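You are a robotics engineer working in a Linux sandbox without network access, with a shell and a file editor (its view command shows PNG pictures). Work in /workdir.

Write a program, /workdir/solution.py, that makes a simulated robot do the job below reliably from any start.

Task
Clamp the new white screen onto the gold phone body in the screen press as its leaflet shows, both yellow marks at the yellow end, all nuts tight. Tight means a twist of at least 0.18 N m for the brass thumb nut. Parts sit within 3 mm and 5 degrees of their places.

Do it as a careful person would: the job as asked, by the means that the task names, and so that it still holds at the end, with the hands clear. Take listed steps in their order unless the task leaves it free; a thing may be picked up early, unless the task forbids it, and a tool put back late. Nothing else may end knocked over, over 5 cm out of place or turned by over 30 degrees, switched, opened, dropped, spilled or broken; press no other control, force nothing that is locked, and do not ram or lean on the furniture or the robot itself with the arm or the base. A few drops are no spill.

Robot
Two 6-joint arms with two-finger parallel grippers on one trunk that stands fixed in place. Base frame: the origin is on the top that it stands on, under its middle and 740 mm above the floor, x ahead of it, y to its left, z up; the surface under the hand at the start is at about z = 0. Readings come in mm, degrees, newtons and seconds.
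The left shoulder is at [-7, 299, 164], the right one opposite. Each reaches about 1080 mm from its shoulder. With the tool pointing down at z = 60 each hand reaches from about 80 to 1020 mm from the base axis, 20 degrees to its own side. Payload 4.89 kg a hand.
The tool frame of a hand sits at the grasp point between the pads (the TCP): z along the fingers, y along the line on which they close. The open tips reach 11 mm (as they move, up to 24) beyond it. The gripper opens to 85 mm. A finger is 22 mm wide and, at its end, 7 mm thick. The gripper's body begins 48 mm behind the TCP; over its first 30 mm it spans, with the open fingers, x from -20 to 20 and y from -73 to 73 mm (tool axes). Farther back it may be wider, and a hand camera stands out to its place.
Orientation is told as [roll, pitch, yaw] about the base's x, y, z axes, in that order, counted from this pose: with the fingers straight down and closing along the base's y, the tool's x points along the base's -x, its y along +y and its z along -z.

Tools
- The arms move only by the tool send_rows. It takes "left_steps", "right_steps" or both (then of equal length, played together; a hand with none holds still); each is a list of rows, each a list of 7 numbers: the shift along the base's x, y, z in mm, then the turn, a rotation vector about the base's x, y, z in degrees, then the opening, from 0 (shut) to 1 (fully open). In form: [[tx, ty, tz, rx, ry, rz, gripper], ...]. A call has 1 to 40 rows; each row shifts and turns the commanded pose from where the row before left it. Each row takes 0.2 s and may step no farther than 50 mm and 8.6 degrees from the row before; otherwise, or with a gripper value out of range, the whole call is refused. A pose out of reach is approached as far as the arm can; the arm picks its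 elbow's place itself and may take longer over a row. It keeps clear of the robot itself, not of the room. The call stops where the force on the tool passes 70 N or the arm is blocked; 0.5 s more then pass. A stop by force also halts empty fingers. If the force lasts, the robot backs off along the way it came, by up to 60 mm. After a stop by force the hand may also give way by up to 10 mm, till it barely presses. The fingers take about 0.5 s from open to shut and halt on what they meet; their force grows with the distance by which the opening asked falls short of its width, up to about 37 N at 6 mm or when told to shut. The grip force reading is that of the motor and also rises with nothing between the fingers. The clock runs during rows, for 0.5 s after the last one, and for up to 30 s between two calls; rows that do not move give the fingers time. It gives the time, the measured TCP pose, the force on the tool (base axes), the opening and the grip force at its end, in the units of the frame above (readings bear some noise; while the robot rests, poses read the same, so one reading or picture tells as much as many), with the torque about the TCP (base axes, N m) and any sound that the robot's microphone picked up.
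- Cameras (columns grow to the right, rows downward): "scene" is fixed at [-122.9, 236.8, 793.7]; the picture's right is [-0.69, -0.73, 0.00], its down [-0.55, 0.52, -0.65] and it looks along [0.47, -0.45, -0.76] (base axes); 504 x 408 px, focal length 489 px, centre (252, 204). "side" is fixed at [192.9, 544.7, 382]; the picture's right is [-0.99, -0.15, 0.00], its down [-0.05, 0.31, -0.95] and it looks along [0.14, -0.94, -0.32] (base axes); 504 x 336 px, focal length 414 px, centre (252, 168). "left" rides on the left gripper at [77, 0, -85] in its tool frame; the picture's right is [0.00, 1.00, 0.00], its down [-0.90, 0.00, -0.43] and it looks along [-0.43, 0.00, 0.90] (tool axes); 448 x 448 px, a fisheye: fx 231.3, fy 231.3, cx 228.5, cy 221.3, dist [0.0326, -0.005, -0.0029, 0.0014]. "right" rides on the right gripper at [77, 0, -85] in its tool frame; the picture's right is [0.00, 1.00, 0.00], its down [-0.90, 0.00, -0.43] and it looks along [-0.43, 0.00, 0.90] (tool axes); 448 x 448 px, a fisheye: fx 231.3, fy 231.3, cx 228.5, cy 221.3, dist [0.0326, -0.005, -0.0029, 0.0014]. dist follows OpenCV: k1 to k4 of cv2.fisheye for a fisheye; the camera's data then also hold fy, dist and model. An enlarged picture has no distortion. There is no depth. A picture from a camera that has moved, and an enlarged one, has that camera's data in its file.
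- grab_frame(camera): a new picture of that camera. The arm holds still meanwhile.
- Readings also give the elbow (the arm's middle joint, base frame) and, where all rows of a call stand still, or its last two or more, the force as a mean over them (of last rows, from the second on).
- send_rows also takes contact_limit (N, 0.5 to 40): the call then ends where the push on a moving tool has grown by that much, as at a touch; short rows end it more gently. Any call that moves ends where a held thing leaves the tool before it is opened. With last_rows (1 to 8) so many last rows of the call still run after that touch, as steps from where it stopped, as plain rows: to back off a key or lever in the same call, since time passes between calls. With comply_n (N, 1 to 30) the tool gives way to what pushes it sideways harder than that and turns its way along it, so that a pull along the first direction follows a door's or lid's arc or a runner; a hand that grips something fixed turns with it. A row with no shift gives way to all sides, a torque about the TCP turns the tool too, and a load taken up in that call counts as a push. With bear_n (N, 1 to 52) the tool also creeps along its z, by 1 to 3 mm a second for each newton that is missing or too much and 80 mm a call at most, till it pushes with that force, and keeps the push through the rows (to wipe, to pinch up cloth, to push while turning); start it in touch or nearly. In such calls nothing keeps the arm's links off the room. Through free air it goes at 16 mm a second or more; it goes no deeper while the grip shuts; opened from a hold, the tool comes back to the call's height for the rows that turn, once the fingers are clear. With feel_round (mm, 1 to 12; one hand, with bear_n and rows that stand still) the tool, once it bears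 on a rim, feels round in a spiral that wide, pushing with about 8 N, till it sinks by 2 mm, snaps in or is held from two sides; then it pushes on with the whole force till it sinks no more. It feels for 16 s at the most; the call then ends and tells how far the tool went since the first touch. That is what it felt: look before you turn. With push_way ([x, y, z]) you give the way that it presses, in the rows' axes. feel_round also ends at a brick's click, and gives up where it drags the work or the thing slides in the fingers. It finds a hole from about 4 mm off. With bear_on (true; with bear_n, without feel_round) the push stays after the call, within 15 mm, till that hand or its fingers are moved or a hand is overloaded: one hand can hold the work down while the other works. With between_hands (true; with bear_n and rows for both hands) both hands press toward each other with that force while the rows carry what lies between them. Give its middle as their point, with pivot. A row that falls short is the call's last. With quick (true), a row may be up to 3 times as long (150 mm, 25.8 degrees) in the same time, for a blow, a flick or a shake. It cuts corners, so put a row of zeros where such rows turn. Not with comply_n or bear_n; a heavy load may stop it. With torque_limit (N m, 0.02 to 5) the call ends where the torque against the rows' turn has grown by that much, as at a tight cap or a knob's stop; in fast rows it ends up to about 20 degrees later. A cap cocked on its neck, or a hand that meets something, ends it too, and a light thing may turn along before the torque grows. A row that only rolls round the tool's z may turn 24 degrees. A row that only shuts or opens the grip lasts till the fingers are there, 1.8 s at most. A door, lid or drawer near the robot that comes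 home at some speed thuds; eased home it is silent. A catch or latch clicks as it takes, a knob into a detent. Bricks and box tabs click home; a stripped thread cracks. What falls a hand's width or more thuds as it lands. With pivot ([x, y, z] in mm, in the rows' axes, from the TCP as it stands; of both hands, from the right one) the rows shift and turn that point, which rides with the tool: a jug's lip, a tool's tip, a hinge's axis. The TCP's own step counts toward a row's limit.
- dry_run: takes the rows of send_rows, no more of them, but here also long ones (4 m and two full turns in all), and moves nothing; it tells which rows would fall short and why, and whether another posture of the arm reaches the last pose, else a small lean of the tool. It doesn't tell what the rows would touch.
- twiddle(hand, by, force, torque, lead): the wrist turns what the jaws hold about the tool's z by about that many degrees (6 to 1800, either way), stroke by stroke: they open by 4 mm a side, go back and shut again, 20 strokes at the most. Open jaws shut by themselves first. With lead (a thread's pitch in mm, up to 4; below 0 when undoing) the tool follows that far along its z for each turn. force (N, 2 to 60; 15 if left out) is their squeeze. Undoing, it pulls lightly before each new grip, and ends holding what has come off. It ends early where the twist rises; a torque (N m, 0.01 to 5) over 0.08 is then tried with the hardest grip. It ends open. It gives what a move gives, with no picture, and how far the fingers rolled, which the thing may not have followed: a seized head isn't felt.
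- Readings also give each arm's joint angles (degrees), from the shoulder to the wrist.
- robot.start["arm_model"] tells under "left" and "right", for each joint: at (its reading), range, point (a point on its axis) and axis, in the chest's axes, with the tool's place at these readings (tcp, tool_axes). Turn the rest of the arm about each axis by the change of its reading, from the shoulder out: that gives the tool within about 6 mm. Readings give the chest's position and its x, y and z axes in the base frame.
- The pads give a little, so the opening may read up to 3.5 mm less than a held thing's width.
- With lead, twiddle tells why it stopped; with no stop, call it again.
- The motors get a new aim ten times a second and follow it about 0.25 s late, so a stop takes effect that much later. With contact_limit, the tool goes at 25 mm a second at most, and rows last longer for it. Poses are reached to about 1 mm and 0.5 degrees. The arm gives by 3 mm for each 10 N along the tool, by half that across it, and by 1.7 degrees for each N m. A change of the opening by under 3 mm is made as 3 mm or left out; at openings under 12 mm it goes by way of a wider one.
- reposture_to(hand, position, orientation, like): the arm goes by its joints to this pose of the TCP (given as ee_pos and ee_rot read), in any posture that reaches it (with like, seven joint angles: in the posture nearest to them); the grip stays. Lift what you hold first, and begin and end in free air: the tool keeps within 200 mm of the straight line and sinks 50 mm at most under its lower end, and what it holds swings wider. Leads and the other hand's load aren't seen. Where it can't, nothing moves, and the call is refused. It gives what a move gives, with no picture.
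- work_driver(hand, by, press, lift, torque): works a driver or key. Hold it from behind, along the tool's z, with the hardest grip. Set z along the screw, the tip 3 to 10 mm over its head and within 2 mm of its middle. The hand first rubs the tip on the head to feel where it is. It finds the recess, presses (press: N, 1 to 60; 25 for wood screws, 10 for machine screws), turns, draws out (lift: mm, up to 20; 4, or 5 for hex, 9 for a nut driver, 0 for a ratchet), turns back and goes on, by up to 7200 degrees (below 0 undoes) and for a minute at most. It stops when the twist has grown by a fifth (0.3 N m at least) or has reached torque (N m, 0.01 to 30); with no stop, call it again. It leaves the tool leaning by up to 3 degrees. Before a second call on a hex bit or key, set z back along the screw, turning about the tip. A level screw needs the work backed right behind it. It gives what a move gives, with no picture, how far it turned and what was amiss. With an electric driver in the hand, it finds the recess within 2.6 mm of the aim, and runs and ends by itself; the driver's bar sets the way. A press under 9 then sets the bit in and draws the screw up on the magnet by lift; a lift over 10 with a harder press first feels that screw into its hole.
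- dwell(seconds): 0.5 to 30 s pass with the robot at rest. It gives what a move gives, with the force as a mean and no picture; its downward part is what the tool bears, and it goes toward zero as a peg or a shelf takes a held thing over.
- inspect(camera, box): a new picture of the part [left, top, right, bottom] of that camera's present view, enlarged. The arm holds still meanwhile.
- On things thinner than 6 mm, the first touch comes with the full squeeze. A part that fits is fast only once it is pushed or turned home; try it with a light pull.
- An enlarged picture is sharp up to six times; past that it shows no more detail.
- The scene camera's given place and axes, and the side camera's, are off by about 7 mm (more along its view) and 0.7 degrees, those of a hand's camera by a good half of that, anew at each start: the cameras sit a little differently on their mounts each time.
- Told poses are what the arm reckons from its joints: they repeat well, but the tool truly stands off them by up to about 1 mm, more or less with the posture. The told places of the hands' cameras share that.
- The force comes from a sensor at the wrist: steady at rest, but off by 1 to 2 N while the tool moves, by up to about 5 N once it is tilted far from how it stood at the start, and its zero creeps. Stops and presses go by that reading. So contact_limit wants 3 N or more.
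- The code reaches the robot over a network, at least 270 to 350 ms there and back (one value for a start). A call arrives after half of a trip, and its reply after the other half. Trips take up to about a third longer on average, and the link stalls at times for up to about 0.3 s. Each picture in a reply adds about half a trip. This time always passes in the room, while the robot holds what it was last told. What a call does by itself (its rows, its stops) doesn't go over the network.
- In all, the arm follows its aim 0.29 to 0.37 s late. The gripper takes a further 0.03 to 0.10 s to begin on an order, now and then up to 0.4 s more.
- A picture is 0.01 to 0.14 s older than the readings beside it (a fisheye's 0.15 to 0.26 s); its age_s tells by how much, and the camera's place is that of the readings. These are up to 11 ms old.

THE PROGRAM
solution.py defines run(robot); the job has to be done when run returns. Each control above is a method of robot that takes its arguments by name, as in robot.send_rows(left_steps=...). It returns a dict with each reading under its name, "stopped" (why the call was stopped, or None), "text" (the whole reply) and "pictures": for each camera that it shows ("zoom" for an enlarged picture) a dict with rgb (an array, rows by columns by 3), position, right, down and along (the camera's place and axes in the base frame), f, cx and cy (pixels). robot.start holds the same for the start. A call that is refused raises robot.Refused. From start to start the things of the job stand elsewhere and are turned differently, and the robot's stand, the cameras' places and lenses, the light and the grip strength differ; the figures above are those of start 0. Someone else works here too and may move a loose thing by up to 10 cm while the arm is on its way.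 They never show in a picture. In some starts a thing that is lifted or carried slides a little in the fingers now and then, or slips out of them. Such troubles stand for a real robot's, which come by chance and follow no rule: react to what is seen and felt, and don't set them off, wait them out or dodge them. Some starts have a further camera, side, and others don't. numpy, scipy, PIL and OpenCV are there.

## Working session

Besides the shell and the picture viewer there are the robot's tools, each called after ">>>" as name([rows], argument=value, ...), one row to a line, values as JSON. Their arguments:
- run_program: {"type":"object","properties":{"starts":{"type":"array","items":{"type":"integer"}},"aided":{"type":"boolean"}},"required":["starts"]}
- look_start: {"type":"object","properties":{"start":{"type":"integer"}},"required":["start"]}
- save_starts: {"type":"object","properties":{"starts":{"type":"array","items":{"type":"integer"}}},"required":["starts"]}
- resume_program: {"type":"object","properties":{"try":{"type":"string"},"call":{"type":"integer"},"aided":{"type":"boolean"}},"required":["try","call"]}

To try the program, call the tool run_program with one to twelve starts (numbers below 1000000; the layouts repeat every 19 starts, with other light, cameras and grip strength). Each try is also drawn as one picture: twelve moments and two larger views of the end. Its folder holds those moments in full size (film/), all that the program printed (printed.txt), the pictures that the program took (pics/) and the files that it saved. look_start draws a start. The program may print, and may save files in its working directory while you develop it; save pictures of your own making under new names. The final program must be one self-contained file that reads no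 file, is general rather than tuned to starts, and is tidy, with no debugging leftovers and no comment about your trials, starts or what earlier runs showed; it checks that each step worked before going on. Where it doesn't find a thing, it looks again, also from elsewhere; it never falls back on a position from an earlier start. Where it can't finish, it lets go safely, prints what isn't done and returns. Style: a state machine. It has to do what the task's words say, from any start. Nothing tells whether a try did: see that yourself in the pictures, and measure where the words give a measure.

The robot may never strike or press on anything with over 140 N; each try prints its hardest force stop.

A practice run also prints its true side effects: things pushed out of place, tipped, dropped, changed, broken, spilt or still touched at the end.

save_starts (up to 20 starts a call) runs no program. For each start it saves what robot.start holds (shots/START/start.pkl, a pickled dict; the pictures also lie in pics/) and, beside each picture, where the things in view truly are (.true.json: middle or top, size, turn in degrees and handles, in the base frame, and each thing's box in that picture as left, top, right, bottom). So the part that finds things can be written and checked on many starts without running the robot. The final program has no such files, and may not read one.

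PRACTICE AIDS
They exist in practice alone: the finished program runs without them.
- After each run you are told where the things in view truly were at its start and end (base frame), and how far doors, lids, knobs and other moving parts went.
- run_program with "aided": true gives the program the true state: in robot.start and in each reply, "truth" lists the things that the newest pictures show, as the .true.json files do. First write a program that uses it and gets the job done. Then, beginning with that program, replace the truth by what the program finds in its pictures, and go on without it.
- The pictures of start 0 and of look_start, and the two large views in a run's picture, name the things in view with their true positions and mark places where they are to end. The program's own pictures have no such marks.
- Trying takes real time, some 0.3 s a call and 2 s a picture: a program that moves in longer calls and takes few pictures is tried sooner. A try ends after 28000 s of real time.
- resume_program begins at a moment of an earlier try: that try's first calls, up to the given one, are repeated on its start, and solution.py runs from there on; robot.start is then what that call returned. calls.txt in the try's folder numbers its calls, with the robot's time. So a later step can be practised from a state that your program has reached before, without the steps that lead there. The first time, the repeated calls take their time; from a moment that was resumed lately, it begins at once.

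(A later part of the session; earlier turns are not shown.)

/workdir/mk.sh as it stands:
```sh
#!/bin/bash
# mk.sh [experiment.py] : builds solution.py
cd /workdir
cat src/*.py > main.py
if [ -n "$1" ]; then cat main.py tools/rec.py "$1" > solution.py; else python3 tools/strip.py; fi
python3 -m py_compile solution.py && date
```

```bash
cd /workdir && cp -r src /tmp/src_059 && ./mk.sh && cp solution.py /tmp/final_060.py && md5sum solution.py && grep -nE 'note\(|# dev|truth|open\(|pickle|start [0-9]|trial' solution.py; grep -n '#' solution.py | grep -v -- '-----' | cut -c1-150
```

```text
lines 1483 long []
unused ['_', '__init__', '__post_init__']
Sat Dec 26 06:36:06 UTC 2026
627ae8da35bb91434dffc5ca577e2274  solution.py
128:    face: float                 # height of what the camera sees
129:    paint: tuple = ()           # outlines and their colours
131:    glossy: Shape = None        # where the colour depends on the light
132:    symmetry: float = 360.0     # the least turn after which it looks the same; 0 if it is round
133:    rests_at: float = 0.0       # height at which it is laid out
134:    blocks: tuple = ()          # outlines and heights of what stands in a hand's way
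135:    width: float = 0.0          # what the fingers hold
136:    waist: float = 0.0          # height of the middle of that
137:    tips: float = 2.5           # how high the fingertips stay
138:    holds: tuple = (0.0,)       # how far off its middle it may be held
139:    grip_turn: float = 15.0     # the turn from one way of holding it to the next
140:    upright: "Kind" = None      # the part that this is another stance of
141:    tipped: "Kind" = None       # what tipping makes of a thing that has fallen over
256:NEAREST_HAND = (26.0, 46.0), (113.0, 137.0)     # heights, and how near to its own column the hand may be there
257:ROOM_AHEAD = (100.0, 260.0), (430.0, 575.0)     # heights, and how far ahead the wrist may be there
```

>>> run_program(starts=[200,201,202,203,204,205,206,207,208,209])

```text
start 200: the program ran to its end; ended at 1844 s after 625 calls; force stops 0; side effects: none; picture: runs/060_start200/film.png
truly, at the start (base frame, mm): gold phone body middle [150.0, -98.0, 4.0], turned -67.0 degrees; new white screen middle [189.0, -213.0, 15.0], turned -81.0 degrees; red pressure plate middle [451.0, -220.0, 17.0], turned 0.0 degrees; orange buffer middle [399.0, -114.0, 8.0], turned 122.0 degrees; orange buffer middle [486.0, -396.0, 8.0], turned -135.0 degrees; orange buffer middle [463.0, -121.0, 8.0], turned -90.0 degrees; orange buffer middle [305.0, -427.0, 8.0], turned -55.0 degrees; brass thumb nut middle [288.0, -261.0, 7.0], turned -104.0 degrees; brass thumb nut middle [368.0, -339.0, 7.0], turned -150.0 degrees; brass thumb nut middle [323.0, -213.0, 7.0], turned 80.0 degrees; brass thumb nut middle [434.0, -369.0, 7.0], turned 86.0 degrees; screen press leaflet middle [619.0, -195.0, 133.0], turned -90.0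 degrees; rear housing middle [356.0, 220.0, 14.0], turned -90.0 degrees; folded orange t-shirt middle [270.0, -712.0, 29.0], turned -89.0 degrees; folded orange t-shirt middle [277.0, -709.0, 9.0], turned -91.0 degrees; screen rest middle [189.0, -213.0, 7.0], turned -81.0 degrees
truly, at the end (base frame, mm): gold phone body middle [356.0, -40.0, 18.0], turned -90.0 degrees; new white screen middle [356.0, -40.0, 22.0], turned -90.0 degrees; red pressure plate middle [356.0, -40.0, 40.0], turned 90.0 degrees; orange buffer middle [305.0, 6.0, 40.0], turned 69.0 degrees; orange buffer middle [406.0, -86.0, 40.0], turned -58.0 degrees; orange buffer middle [306.0, -86.0, 40.0], turned -55.0 degrees; orange buffer middle [407.0, 6.0, 40.0], turned 10.0 degrees; brass thumb nut middle [306.0, -86.0, 55.0], turned -126.0 degrees; brass thumb nut middle [406.0, -86.0, 55.0], turned -155.0 degrees; brass thumb nut middle [406.0, 6.0, 55.0], turned 58.0 degrees; brass thumb nut middle [306.0, 6.0, 55.0], turned 128.0 degrees; rear housing middle [356.0, 220.0, 14.0], turned -90.0 degrees; bar phone leaflet middle [620.0, 365.0, 133.0], turned -90.0 degrees; screen rest middle [189.0, -213.0, 7.0], turned -81.0 degrees; steel inner frame middle [416.0, 345.0, 4.0], turned -90.0 degrees; number keypad middle [416.0, 505.0, 3.0], turned -90.0 degrees
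put buffer: the right arm did not arrive (stopped in row 14 (right hand): the held thing left the tool; the commanded pose is now the measured one)
The screen is clamped.

start 201: the program ran to its end; ended at 2509 s after 704 calls; force stops 0; side effects: none; picture: runs/060_start201/film.png
truly, at the start (base frame, mm): gold phone body middle [198.0, -97.0, 4.0], turned -87.0 degrees; new white screen middle [307.0, -270.0, 15.0], turned -86.0 degrees; red pressure plate middle [451.0, -220.0, 17.0], turned 0.0 degrees; orange buffer middle [417.0, -441.0, 8.0], turned 67.0 degrees; orange buffer middle [286.0, -471.0, 8.0], turned -15.0 degrees; orange buffer middle [132.0, -264.0, 8.0], turned -128.0 degrees; orange buffer middle [343.0, -475.0, 8.0], turned 141.0 degrees; brass thumb nut middle [254.0, -355.0, 7.0], turned -165.0 degrees; brass thumb nut middle [310.0, -406.0, 7.0], turned 101.0 degrees; brass thumb nut middle [448.0, -332.0, 7.0], turned 26.0 degrees; brass thumb nut middle [360.0, -338.0, 7.0], turned 95.0 degrees; folded orange t-shirt middle [270.0, -712.0, 29.0], turned -89.0 degrees; folded orange t-shirt middle [277.0, -709.0, 9.0], turned -91.0 degrees; screen press leaflet middle [619.0, -195.0, 133.0], turned -90.0 degrees; screen rest middle [307.0, -270.0, 7.0], turned -86.0 degrees; rear housing middle [356.0, 220.0, 14.0], turned -90.0 degrees
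truly, at the end (base frame, mm): gold phone body middle [357.0, -40.0, 18.0], turned -90.0 degrees; new white screen middle [356.0, -40.0, 22.0], turned -90.0 degrees; red pressure plate middle [356.0, -40.0, 40.0], turned 90.0 degrees; orange buffer middle [406.0, 6.0, 40.0], turned 127.0 degrees; orange buffer middle [406.0, -86.0, 40.0], turned 59.0 degrees; orange buffer middle [306.0, 7.0, 40.0], turned -142.0 degrees; orange buffer middle [306.0, -86.0, 40.0], turned -144.0 degrees; brass thumb nut middle [406.0, -86.0, 55.0], turned -159.0 degrees; brass thumb nut middle [306.0, 6.0, 55.0], turned 143.0 degrees; brass thumb nut middle [406.0, 6.0, 55.0], turned 31.0 degrees; brass thumb nut middle [306.0, -86.0, 55.0], turned 100.0 degrees; rear housing middle [356.0, 220.0, 14.0], turned -90.0 degrees; bar phone leaflet middle [620.0, 365.0, 133.0], turned -90.0 degrees; number keypad middle [416.0, 505.0, 3.0], turned -90.0 degrees; steel inner frame middle [416.0, 345.0, 4.0], turned -90.0 degrees; call key strip middle [346.0, 505.0, 3.0], turned -90.0 degrees
tighten: a nut does not get tight
The screen is clamped.

start 202: the program ran to its end; ended at 1768 s after 531 calls; force stops 0; side effects: none; picture: runs/060_start202/film.png
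truly, at the start (base frame, mm): gold phone body middle [198.0, -87.0, 4.0], turned -141.0 degrees; new white screen middle [176.0, -255.0, 15.0], turned -53.0 degrees; red pressure plate middle [205.0, -444.0, 17.0], turned -105.0 degrees; orange buffer middle [347.0, -463.0, 8.0], turned -11.0 degrees; orange buffer middle [451.0, -344.0, 8.0], turned 112.0 degrees; orange buffer middle [476.0, -415.0, 8.0], turned -18.0 degrees; orange buffer middle [294.0, -211.0, 8.0], turned -10.0 degrees; brass thumb nut middle [303.0, -335.0, 7.0], turned -108.0 degrees; brass thumb nut middle [336.0, -418.0, 7.0], turned -89.0 degrees; brass thumb nut middle [377.0, -297.0, 7.0], turned -168.0 degrees; brass thumb nut middle [415.0, -413.0, 7.0], turned -113.0 degrees; screen press leaflet middle [610.0, -186.0, 133.0], turned -89.0 degrees; folded orange t-shirt middle [270.0, -712.0, 29.0], turned -89.0 degrees; folded orange t-shirt middle [277.0, -709.0, 9.0], turned -91.0 degrees; rear housing middle [356.0, 220.0, 14.0], turned -90.0 degrees
truly, at the end (base frame, mm): gold phone body middle [357.0, -40.0, 18.0], turned -90.0 degrees; new white screen middle [356.0, -40.0, 22.0], turned -90.0 degrees; red pressure plate middle [356.0, -40.0, 40.0], turned -90.0 degrees; orange buffer middle [406.0, 7.0, 40.0], turned 50.0 degrees; orange buffer middle [306.0, -87.0, 40.0], turned 143.0 degrees; orange buffer middle [307.0, 7.0, 40.0], turned 33.0 degrees; orange buffer middle [407.0, -86.0, 40.0], turned 15.0 degrees; brass thumb nut middle [406.0, -86.0, 55.0], turned -100.0 degrees; brass thumb nut middle [306.0, 6.0, 55.0], turned -39.0 degrees; brass thumb nut middle [406.0, 6.0, 55.0], turned -156.0 degrees; brass thumb nut middle [306.0, -86.0, 55.0], turned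 -91.0 degrees; rear housing middle [356.0, 220.0, 14.0], turned -90.0 degrees; bar phone leaflet middle [620.0, 365.0, 133.0], turned -90.0 degrees; steel inner frame middle [416.0, 345.0, 4.0], turned -90.0 degrees; number keypad middle [416.0, 505.0, 3.0], turned -90.0 degrees; call key strip middle [346.0, 505.0, 3.0], turned -90.0 degrees
put buffer: the orange buffer is no longer where it was
The screen is clamped.

start 203: the program ran to its end; ended at 1845 s after 546 calls; force stops 0; side effects: none; picture: runs/060_start203/film.png
truly, at the start (base frame, mm): gold phone body middle [176.0, -95.0, 4.0], turned -115.0 degrees; new white screen middle [296.0, -270.0, 15.0], turned -90.0 degrees; red pressure plate middle [441.0, -171.0, 17.0], turned -175.0 degrees; orange buffer middle [240.0, -199.0, 8.0], turned 47.0 degrees; orange buffer middle [205.0, -355.0, 8.0], turned 101.0 degrees; orange buffer middle [404.0, -455.0, 8.0], turned -28.0 degrees; orange buffer middle [373.0, -331.0, 8.0], turned -69.0 degrees; brass thumb nut middle [323.0, -376.0, 7.0], turned -72.0 degrees; brass thumb nut middle [345.0, -452.0, 7.0], turned -20.0 degrees; brass thumb nut middle [428.0, -275.0, 7.0], turned 107.0 degrees; brass thumb nut middle [384.0, -400.0, 7.0], turned 18.0 degrees; screen press leaflet middle [619.0, -195.0, 133.0], turned -90.0 degrees; folded orange t-shirt middle [270.0, -712.0, 29.0], turned -89.0 degrees; folded orange t-shirt middle [277.0, -709.0, 9.0], turned -91.0 degrees; screen rest middle [296.0, -270.0, 7.0], turned -90.0 degrees; rear housing middle [356.0, 220.0, 14.0], turned -90.0 degrees
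truly, at the end (base frame, mm): gold phone body middle [357.0, -40.0, 18.0], turned -90.0 degrees; new white screen middle [356.0, -40.0, 22.0], turned -90.0 degrees; red pressure plate middle [356.0, -40.0, 40.0], turned -90.0 degrees; orange buffer middle [406.0, -85.0, 40.0], turned 53.0 degrees; orange buffer middle [306.0, 7.0, 40.0], turned 156.0 degrees; orange buffer middle [406.0, 5.0, 40.0], turned 32.0 degrees; orange buffer middle [307.0, -86.0, 40.0], turned -36.0 degrees; brass thumb nut middle [406.0, -86.0, 55.0], turned -46.0 degrees; brass thumb nut middle [306.0, -86.0, 55.0], turned 20.0 degrees; brass thumb nut middle [406.0, 6.0, 55.0], turned 104.0 degrees; brass thumb nut middle [306.0, 6.0, 55.0], turned 55.0 degrees; rear housing middle [356.0, 220.0, 14.0], turned -90.0 degrees; bar phone leaflet middle [620.0, 365.0, 133.0], turned -90.0 degrees; steel inner frame middle [416.0, 345.0, 4.0], turned -90.0 degrees; number keypad middle [416.0, 505.0, 3.0], turned -90.0 degrees; call key strip middle [346.0, 505.0, 3.0], turned -90.0 degrees
put nut: the brass thumb nut is no longer where it was
The screen is clamped.

start 204: the program ran to its end; ended at 1682 s after 502 calls; force stops 0; side effects: none; picture: runs/060_start204/film.png
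truly, at the start (base frame, mm): gold phone body middle [200.0, -13.0, 4.0], turned -120.0 degrees; new white screen middle [303.0, -222.0, 15.0], turned -89.0 degrees; red pressure plate middle [104.0, -185.0, 17.0], turned 9.0 degrees; orange buffer middle [284.0, -126.0, 8.0], turned -12.0 degrees; orange buffer middle [561.0, -372.0, 8.0], turned -146.0 degrees; orange buffer middle [340.0, -104.0, 8.0], turned -50.0 degrees; orange buffer middle [226.0, -288.0, 8.0], turned -62.0 degrees; brass thumb nut middle [398.0, -237.0, 7.0], turned 85.0 degrees; brass thumb nut middle [351.0, -367.0, 7.0], turned -98.0 degrees; brass thumb nut middle [373.0, -303.0, 7.0], turned 92.0 degrees; brass thumb nut middle [444.0, -328.0, 7.0], turned 59.0 degrees; screen press leaflet middle [569.0, -69.0, 133.0], turned -81.0 degrees; folded orange t-shirt middle [270.0, -662.0, 29.0], turned -89.0 degrees; folded orange t-shirt middle [277.0, -659.0, 9.0], turned -91.0 degrees; screen rest middle [303.0, -222.0, 7.0], turned -89.0 degrees
truly, at the end (base frame, mm): gold phone body middle [356.0, 10.0, 18.0], turned -90.0 degrees; new white screen middle [356.0, 10.0, 22.0], turned -90.0 degrees; red pressure plate middle [355.0, 11.0, 40.0], turned 90.0 degrees; orange buffer middle [406.0, 56.0, 40.0], turned 6.0 degrees; orange buffer middle [306.0, 55.0, 40.0], turned -85.0 degrees; orange buffer middle [307.0, -36.0, 40.0], turned -47.0 degrees; orange buffer middle [406.0, -36.0, 40.0], turned -28.0 degrees; brass thumb nut middle [406.0, 56.0, 55.0], turned 88.0 degrees; brass thumb nut middle [306.0, 56.0, 55.0], turned -75.0 degrees; brass thumb nut middle [406.0, -36.0, 55.0], turned 85.0 degrees; brass thumb nut middle [306.0, -36.0, 55.0], turned 79.0 degrees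; rear housing middle [356.0, 270.0, 14.0], turned -90.0 degrees; screen press leaflet middle [569.0, -69.0, 133.0], turned -81.0 degrees; bar phone leaflet middle [620.0, 415.0, 133.0], turned -90.0 degrees; steel inner frame middle [416.0, 395.0, 4.0], turned -90.0 degrees; screen rest middle [303.0, -222.0, 7.0], turned -89.0 degrees
The screen is clamped.

start 205: the program ran to its end; ended at 1778 s after 525 calls; force stops 0; side effects: none; picture: runs/060_start205/film.png
truly, at the start (base frame, mm): gold phone body middle [275.0, -146.0, 4.0], turned -88.0 degrees; new white screen middle [292.0, -241.0, 15.0], turned -68.0 degrees; red pressure plate middle [447.0, -182.0, 17.0], turned -1.0 degrees; orange buffer middle [181.0, -263.0, 8.0], turned 65.0 degrees; orange buffer middle [488.0, -304.0, 8.0], turned 113.0 degrees; orange buffer middle [118.0, -304.0, 8.0], turned 168.0 degrees; orange buffer middle [189.0, -443.0, 8.0], turned -75.0 degrees; brass thumb nut middle [303.0, -320.0, 7.0], turned 98.0 degrees; brass thumb nut middle [336.0, -448.0, 7.0], turned 10.0 degrees; brass thumb nut middle [413.0, -344.0, 7.0], turned 63.0 degrees; brass thumb nut middle [458.0, -458.0, 7.0], turned 115.0 degrees; screen press leaflet middle [619.0, -195.0, 133.0], turned -90.0 degrees; folded orange t-shirt middle [270.0, -712.0, 29.0], turned -89.0 degrees; folded orange t-shirt middle [277.0, -709.0, 9.0], turned -91.0 degrees; screen rest middle [292.0, -241.0, 7.0], turned -68.0 degrees; rear housing middle [356.0, 220.0, 14.0], turned -90.0 degrees
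truly, at the end (base frame, mm): gold phone body middle [356.0, -40.0, 18.0], turned -90.0 degrees; new white screen middle [356.0, -40.0, 22.0], turned -90.0 degrees; red pressure plate middle [356.0, -39.0, 40.0], turned 90.0 degrees; orange buffer middle [306.0, -85.0, 40.0], turned 54.0 degrees; orange buffer middle [406.0, 6.0, 40.0], turned 148.0 degrees; orange buffer middle [306.0, 7.0, 40.0], turned 156.0 degrees; orange buffer middle [406.0, -86.0, 40.0], turned -32.0 degrees; brass thumb nut middle [306.0, 6.0, 55.0], turned 112.0 degrees; brass thumb nut middle [406.0, -86.0, 55.0], turned 36.0 degrees; brass thumb nut middle [306.0, -86.0, 55.0], turned 64.0 degrees; brass thumb nut middle [406.0, 6.0, 55.0], turned 143.0 degrees; rear housing middle [356.0, 220.0, 14.0], turned -90.0 degrees; screen rest middle [292.0, -241.0, 7.0], turned -68.0 degrees; bar phone leaflet middle [620.0, 365.0, 133.0], turned -90.0 degrees; steel inner frame middle [416.0, 345.0, 4.0], turned -90.0 degrees; number keypad middle [416.0, 505.0, 3.0], turned -90.0 degrees
The screen is clamped.

start 206: the program ran to its end; ended at 1788 s after 518 calls; force stops 0; side effects: none; picture: runs/060_start206/film.png
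truly, at the start (base frame, mm): gold phone body middle [245.0, -163.0, 4.0], turned -128.0 degrees; new white screen middle [212.0, -288.0, 15.0], turned -82.0 degrees; red pressure plate middle [442.0, -218.0, 17.0], turned 6.0 degrees; orange buffer middle [338.0, -199.0, 8.0], turned 30.0 degrees; orange buffer middle [454.0, -319.0, 8.0], turned 132.0 degrees; orange buffer middle [89.0, -265.0, 8.0], turned -16.0 degrees; orange buffer middle [185.0, -407.0, 8.0], turned 99.0 degrees; brass thumb nut middle [364.0, -362.0, 7.0], turned 77.0 degrees; brass thumb nut middle [316.0, -368.0, 7.0], turned 86.0 degrees; brass thumb nut middle [333.0, -413.0, 7.0], turned -157.0 degrees; brass thumb nut middle [400.0, -440.0, 7.0], turned -101.0 degrees; folded orange t-shirt middle [270.0, -712.0, 29.0], turned -89.0 degrees; screen press leaflet middle [619.0, -195.0, 133.0], turned -90.0 degrees; folded orange t-shirt middle [277.0, -709.0, 9.0], turned -91.0 degrees
truly, at the end (base frame, mm): gold phone body middle [356.0, -40.0, 18.0], turned -90.0 degrees; new white screen middle [356.0, -40.0, 22.0], turned -90.0 degrees; red pressure plate middle [356.0, -39.0, 40.0], turned 90.0 degrees; orange buffer middle [406.0, 5.0, 40.0], turned 51.0 degrees; orange buffer middle [307.0, -85.0, 40.0], turned 167.0 degrees; orange buffer middle [306.0, 7.0, 40.0], turned -29.0 degrees; orange buffer middle [407.0, -86.0, 40.0], turned 129.0 degrees; brass thumb nut middle [306.0, -86.0, 55.0], turned 96.0 degrees; brass thumb nut middle [306.0, 6.0, 55.0], turned 115.0 degrees; brass thumb nut middle [406.0, -86.0, 55.0], turned -132.0 degrees; brass thumb nut middle [406.0, 6.0, 55.0], turned -67.0 degrees; rear housing middle [356.0, 220.0, 14.0], turned -90.0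 degrees; bar phone leaflet middle [620.0, 365.0, 133.0], turned -90.0 degrees; steel inner frame middle [416.0, 345.0, 4.0], turned -90.0 degrees; number keypad middle [416.0, 505.0, 3.0], turned -90.0 degrees; call key strip middle [346.0, 505.0, 3.0], turned -90.0 degrees
The screen is clamped.

start 207: the program ran to its end; ended at 1978 s after 640 calls; force stops 0; side effects: none; picture: runs/060_start207/film.png
truly, at the start (base frame, mm): gold phone body middle [303.0, -164.0, 4.0], turned -100.0 degrees; new white screen middle [311.0, -273.0, 15.0], turned -101.0 degrees; red pressure plate middle [451.0, -220.0, 17.0], turned 0.0 degrees; orange buffer middle [193.0, -82.0, 8.0], turned 50.0 degrees; orange buffer middle [99.0, -297.0, 8.0], turned -47.0 degrees; orange buffer middle [456.0, -448.0, 8.0], turned 25.0 degrees; brass thumb nut middle [252.0, -357.0, 7.0], turned 179.0 degrees; brass thumb nut middle [226.0, -431.0, 7.0], turned -11.0 degrees; brass thumb nut middle [444.0, -341.0, 7.0], turned -160.0 degrees; brass thumb nut middle [300.0, -456.0, 7.0], turned -166.0 degrees; screen press leaflet middle [619.0, -195.0, 133.0], turned -90.0 degrees; folded orange t-shirt middle [270.0, -712.0, 29.0], turned -89.0 degrees; folded orange t-shirt middle [277.0, -709.0, 9.0], turned -91.0 degrees; rear housing middle [356.0, 220.0, 14.0], turned -90.0 degrees; bar phone leaflet middle [620.0, 365.0, 133.0], turned -90.0 degrees
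truly, at the end (base frame, mm): gold phone body middle [357.0, -40.0, 18.0], turned -90.0 degrees; new white screen middle [356.0, -40.0, 22.0], turned -90.0 degrees; red pressure plate middle [356.0, -39.0, 40.0], turned 90.0 degrees; orange buffer middle [307.0, -86.0, 40.0], turned 27.0 degrees; orange buffer middle [406.0, -87.0, 40.0], turned -82.0 degrees; orange buffer middle [407.0, 6.0, 40.0], turned 75.0 degrees; orange buffer middle [306.0, 5.0, 40.0], turned 168.0 degrees; brass thumb nut middle [306.0, 6.0, 55.0], turned -152.0 degrees; brass thumb nut middle [406.0, 6.0, 55.0], turned -7.0 degrees; brass thumb nut middle [406.0, -86.0, 55.0], turned -159.0 degrees; brass thumb nut middle [306.0, -86.0, 55.0], turned -137.0 degrees; rear housing middle [356.0, 220.0, 14.0], turned -90.0 degrees; bar phone leaflet middle [620.0, 365.0, 133.0], turned -90.0 degrees; steel inner frame middle [416.0, 345.0, 4.0], turned -90.0 degrees; number keypad middle [416.0, 505.0, 3.0], turned -90.0 degrees; call key strip middle [346.0, 505.0, 3.0], turned -90.0 degrees
lay plate: the red pressure plate is no longer where it was
The screen is clamped.

start 208: the program ran to its end; ended at 1873 s after 597 calls; force stops 0; side effects: none; picture: runs/060_start208/film.png
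truly, at the start (base frame, mm): gold phone body middle [217.0, -165.0, 4.0], turned 85.0 degrees; new white screen middle [268.0, -282.0, 15.0], turned -76.0 degrees; red pressure plate middle [434.0, -217.0, 17.0], turned 4.0 degrees; orange buffer middle [498.0, -496.0, 8.0], turned -65.0 degrees; orange buffer middle [153.0, -273.0, 8.0], turned 36.0 degrees; orange buffer middle [137.0, -341.0, 8.0], turned -43.0 degrees; orange buffer middle [416.0, -367.0, 8.0], turned -18.0 degrees; brass thumb nut middle [408.0, -417.0, 7.0], turned -86.0 degrees; brass thumb nut middle [368.0, -346.0, 7.0], turned 180.0 degrees; brass thumb nut middle [344.0, -420.0, 7.0], turned 94.0 degrees; brass thumb nut middle [272.0, -419.0, 7.0], turned 169.0 degrees; screen press leaflet middle [619.0, -195.0, 133.0], turned -90.0 degrees; folded orange t-shirt middle [270.0, -712.0, 29.0], turned -89.0 degrees; folded orange t-shirt middle [277.0, -709.0, 9.0], turned -91.0 degrees; rear housing middle [356.0, 220.0, 14.0], turned -90.0 degrees; screen rest middle [268.0, -282.0, 7.0], turned -76.0 degrees
truly, at the end (base frame, mm): gold phone body middle [357.0, -40.0, 18.0], turned -90.0 degrees; new white screen middle [356.0, -40.0, 22.0], turned -90.0 degrees; red pressure plate middle [357.0, -40.0, 40.0], turned 90.0 degrees; orange buffer middle [306.0, -85.0, 40.0], turned 14.0 degrees; orange buffer middle [406.0, -87.0, 40.0], turned 51.0 degrees; orange buffer middle [307.0, 6.0, 40.0], turned -32.0 degrees; orange buffer middle [406.0, 7.0, 40.0], turned 33.0 degrees; brass thumb nut middle [306.0, -86.0, 55.0], turned -69.0 degrees; brass thumb nut middle [306.0, 6.0, 55.0], turned -164.0 degrees; brass thumb nut middle [406.0, 6.0, 55.0], turned 125.0 degrees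; brass thumb nut middle [406.0, -86.0, 55.0], turned -161.0 degrees; rear housing middle [356.0, 220.0, 14.0], turned -90.0 degrees; bar phone leaflet middle [620.0, 365.0, 133.0], turned -90.0 degrees; steel inner frame middle [416.0, 345.0, 4.0], turned -90.0 degrees; number keypad middle [416.0, 505.0, 3.0], turned -90.0 degrees; call key strip middle [346.0, 505.0, 3.0], turned -90.0 degrees
put buffer: the orange buffer is no longer where it was
The screen is clamped.

start 209: the program ran to its end; ended at 1805 s after 614 calls; force stops 0; side effects: none; picture: runs/060_start209/film.png
truly, at the start (base frame, mm): gold phone body middle [184.0, -25.0, 4.0], turned 69.0 degrees; new white screen middle [262.0, -216.0, 15.0], turned -102.0 degrees; red pressure plate middle [445.0, -241.0, 17.0], turned -3.0 degrees; orange buffer middle [113.0, -260.0, 8.0], turned 50.0 degrees; orange buffer middle [301.0, -443.0, 8.0], turned -139.0 degrees; orange buffer middle [499.0, -448.0, 8.0], turned -133.0 degrees; orange buffer middle [198.0, -284.0, 8.0], turned -59.0 degrees; brass thumb nut middle [275.0, -348.0, 7.0], turned 87.0 degrees; brass thumb nut middle [371.0, -421.0, 7.0], turned 67.0 degrees; brass thumb nut middle [348.0, -336.0, 7.0], turned 21.0 degrees; brass thumb nut middle [427.0, -385.0, 7.0], turned -118.0 degrees; folded orange t-shirt middle [270.0, -712.0, 29.0], turned -89.0 degrees; folded orange t-shirt middle [277.0, -709.0, 9.0], turned -91.0 degrees; screen press leaflet middle [619.0, -195.0, 133.0], turned -90.0 degrees; screen rest middle [262.0, -216.0, 7.0], turned -102.0 degrees; rear housing middle [356.0, 220.0, 14.0], turned -90.0 degrees
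truly, at the end (base frame, mm): gold phone body middle [357.0, -40.0, 18.0], turned -90.0 degrees; new white screen middle [357.0, -40.0, 22.0], turned -90.0 degrees; red pressure plate middle [356.0, -40.0, 40.0], turned 91.0 degrees; orange buffer middle [307.0, 6.0, 40.0], turned 36.0 degrees; orange buffer middle [307.0, -86.0, 40.0], turned -171.0 degrees; orange buffer middle [407.0, 7.0, 40.0], turned -82.0 degrees; orange buffer middle [407.0, -85.0, 40.0], turned -54.0 degrees; brass thumb nut middle [406.0, -86.0, 55.0], turned 112.0 degrees; brass thumb nut middle [406.0, 6.0, 55.0], turned 91.0 degrees; brass thumb nut middle [306.0, 6.0, 55.0], turned 39.0 degrees; brass thumb nut middle [306.0, -86.0, 55.0], turned -117.0 degrees; rear housing middle [356.0, 220.0, 14.0], turned -90.0 degrees; screen rest middle [262.0, -216.0, 7.0], turned -102.0 degrees; bar phone leaflet middle [620.0, 365.0, 133.0], turned -90.0 degrees; steel inner frame middle [416.0, 345.0, 4.0], turned -90.0 degrees; number keypad middle [416.0, 505.0, 3.0], turned -90.0 degrees
The screen is clamped.
```

```bash
cd /workdir; md5sum solution.py /tmp/final_060.py; ls; ls -d */*060* 2>/dev/null | head -20; wc solution.py
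```

```text
627ae8da35bb91434dffc5ca577e2274  solution.py
627ae8da35bb91434dffc5ca577e2274  /tmp/final_060.py
__pycache__
main.py
mk.sh
pics
runs
shots
solution.py
src
start0
tools
runs/060_start200
runs/060_start201
runs/060_start202
runs/060_start203
runs/060_start204
runs/060_start205
runs/060_start206
runs/060_start207
runs/060_start208
runs/060_start209
 1483  8459 70343 solution.py
```

```bash
cd /workdir; ls runs/060_start201; cat runs/060_start201/printed.txt; wc -l runs/060_start201/calls.txt; grep -n -i "twiddle" runs/060_start201/calls.txt | cut -c1-220 | head -80
```

```text
calls.txt
film
film.png
pics
printed.txt
solution.py
tighten: a nut does not get tight
The screen is clamped.
704 runs/060_start201/calls.txt
282:282 602.4 s twiddle
284:284 666.6 s twiddle
286:286 732.0 s twiddle
319:319 820.2 s twiddle
321:321 885.5 s twiddle
323:323 952.8 s twiddle
377:377 1083.8 s twiddle
379:379 1148.0 s twiddle
381:381 1213.5 s twiddle
432:432 1342.6 s twiddle
434:434 1408.5 s twiddle
436:436 1476.0 s twiddle
445:445 1502.5 s twiddle
457:457 1533.9 s twiddle
463:463 1555.7 s twiddle
473:473 1588.9 s twiddle
479:479 1612.1 s twiddle
495:495 1653.2 s twiddle
511:511 1691.4 s twiddle
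525:525 1727.3 s twiddle
531:531 1747.9 s twiddle
532:532 1769.0 s twiddle
538:538 1788.3 s twiddle
539:539 1811.0 s twiddle
551:551 1841.4 s twiddle
552:552 1861.8 s twiddle
562:562 1896.6 s twiddle
563:563 1936.9 s twiddle
581:581 1985.1 s twiddle
596:596 2019.3 s twiddle
605:605 2049.7 s twiddle
611:611 2073.9 s twiddle
617:617 2094.6 s twiddle
618:618 2115.9 s twiddle
624:624 2143.0 s twiddle
625:625 2166.0 s twiddle
639:639 2198.3 s twiddle
640:640 2218.8 s twiddle
654:654 2259.2 s twiddle
655:655 2283.1 s twiddle
667:667 2312.9 s twiddle
668:668 2333.3 s twiddle
675:675 2357.5 s twiddle
686:686 2384.8 s twiddle
687:687 2406.3 s twiddle
693:693 2435.4 s twiddle
694:694 2490.5 s twiddle
```

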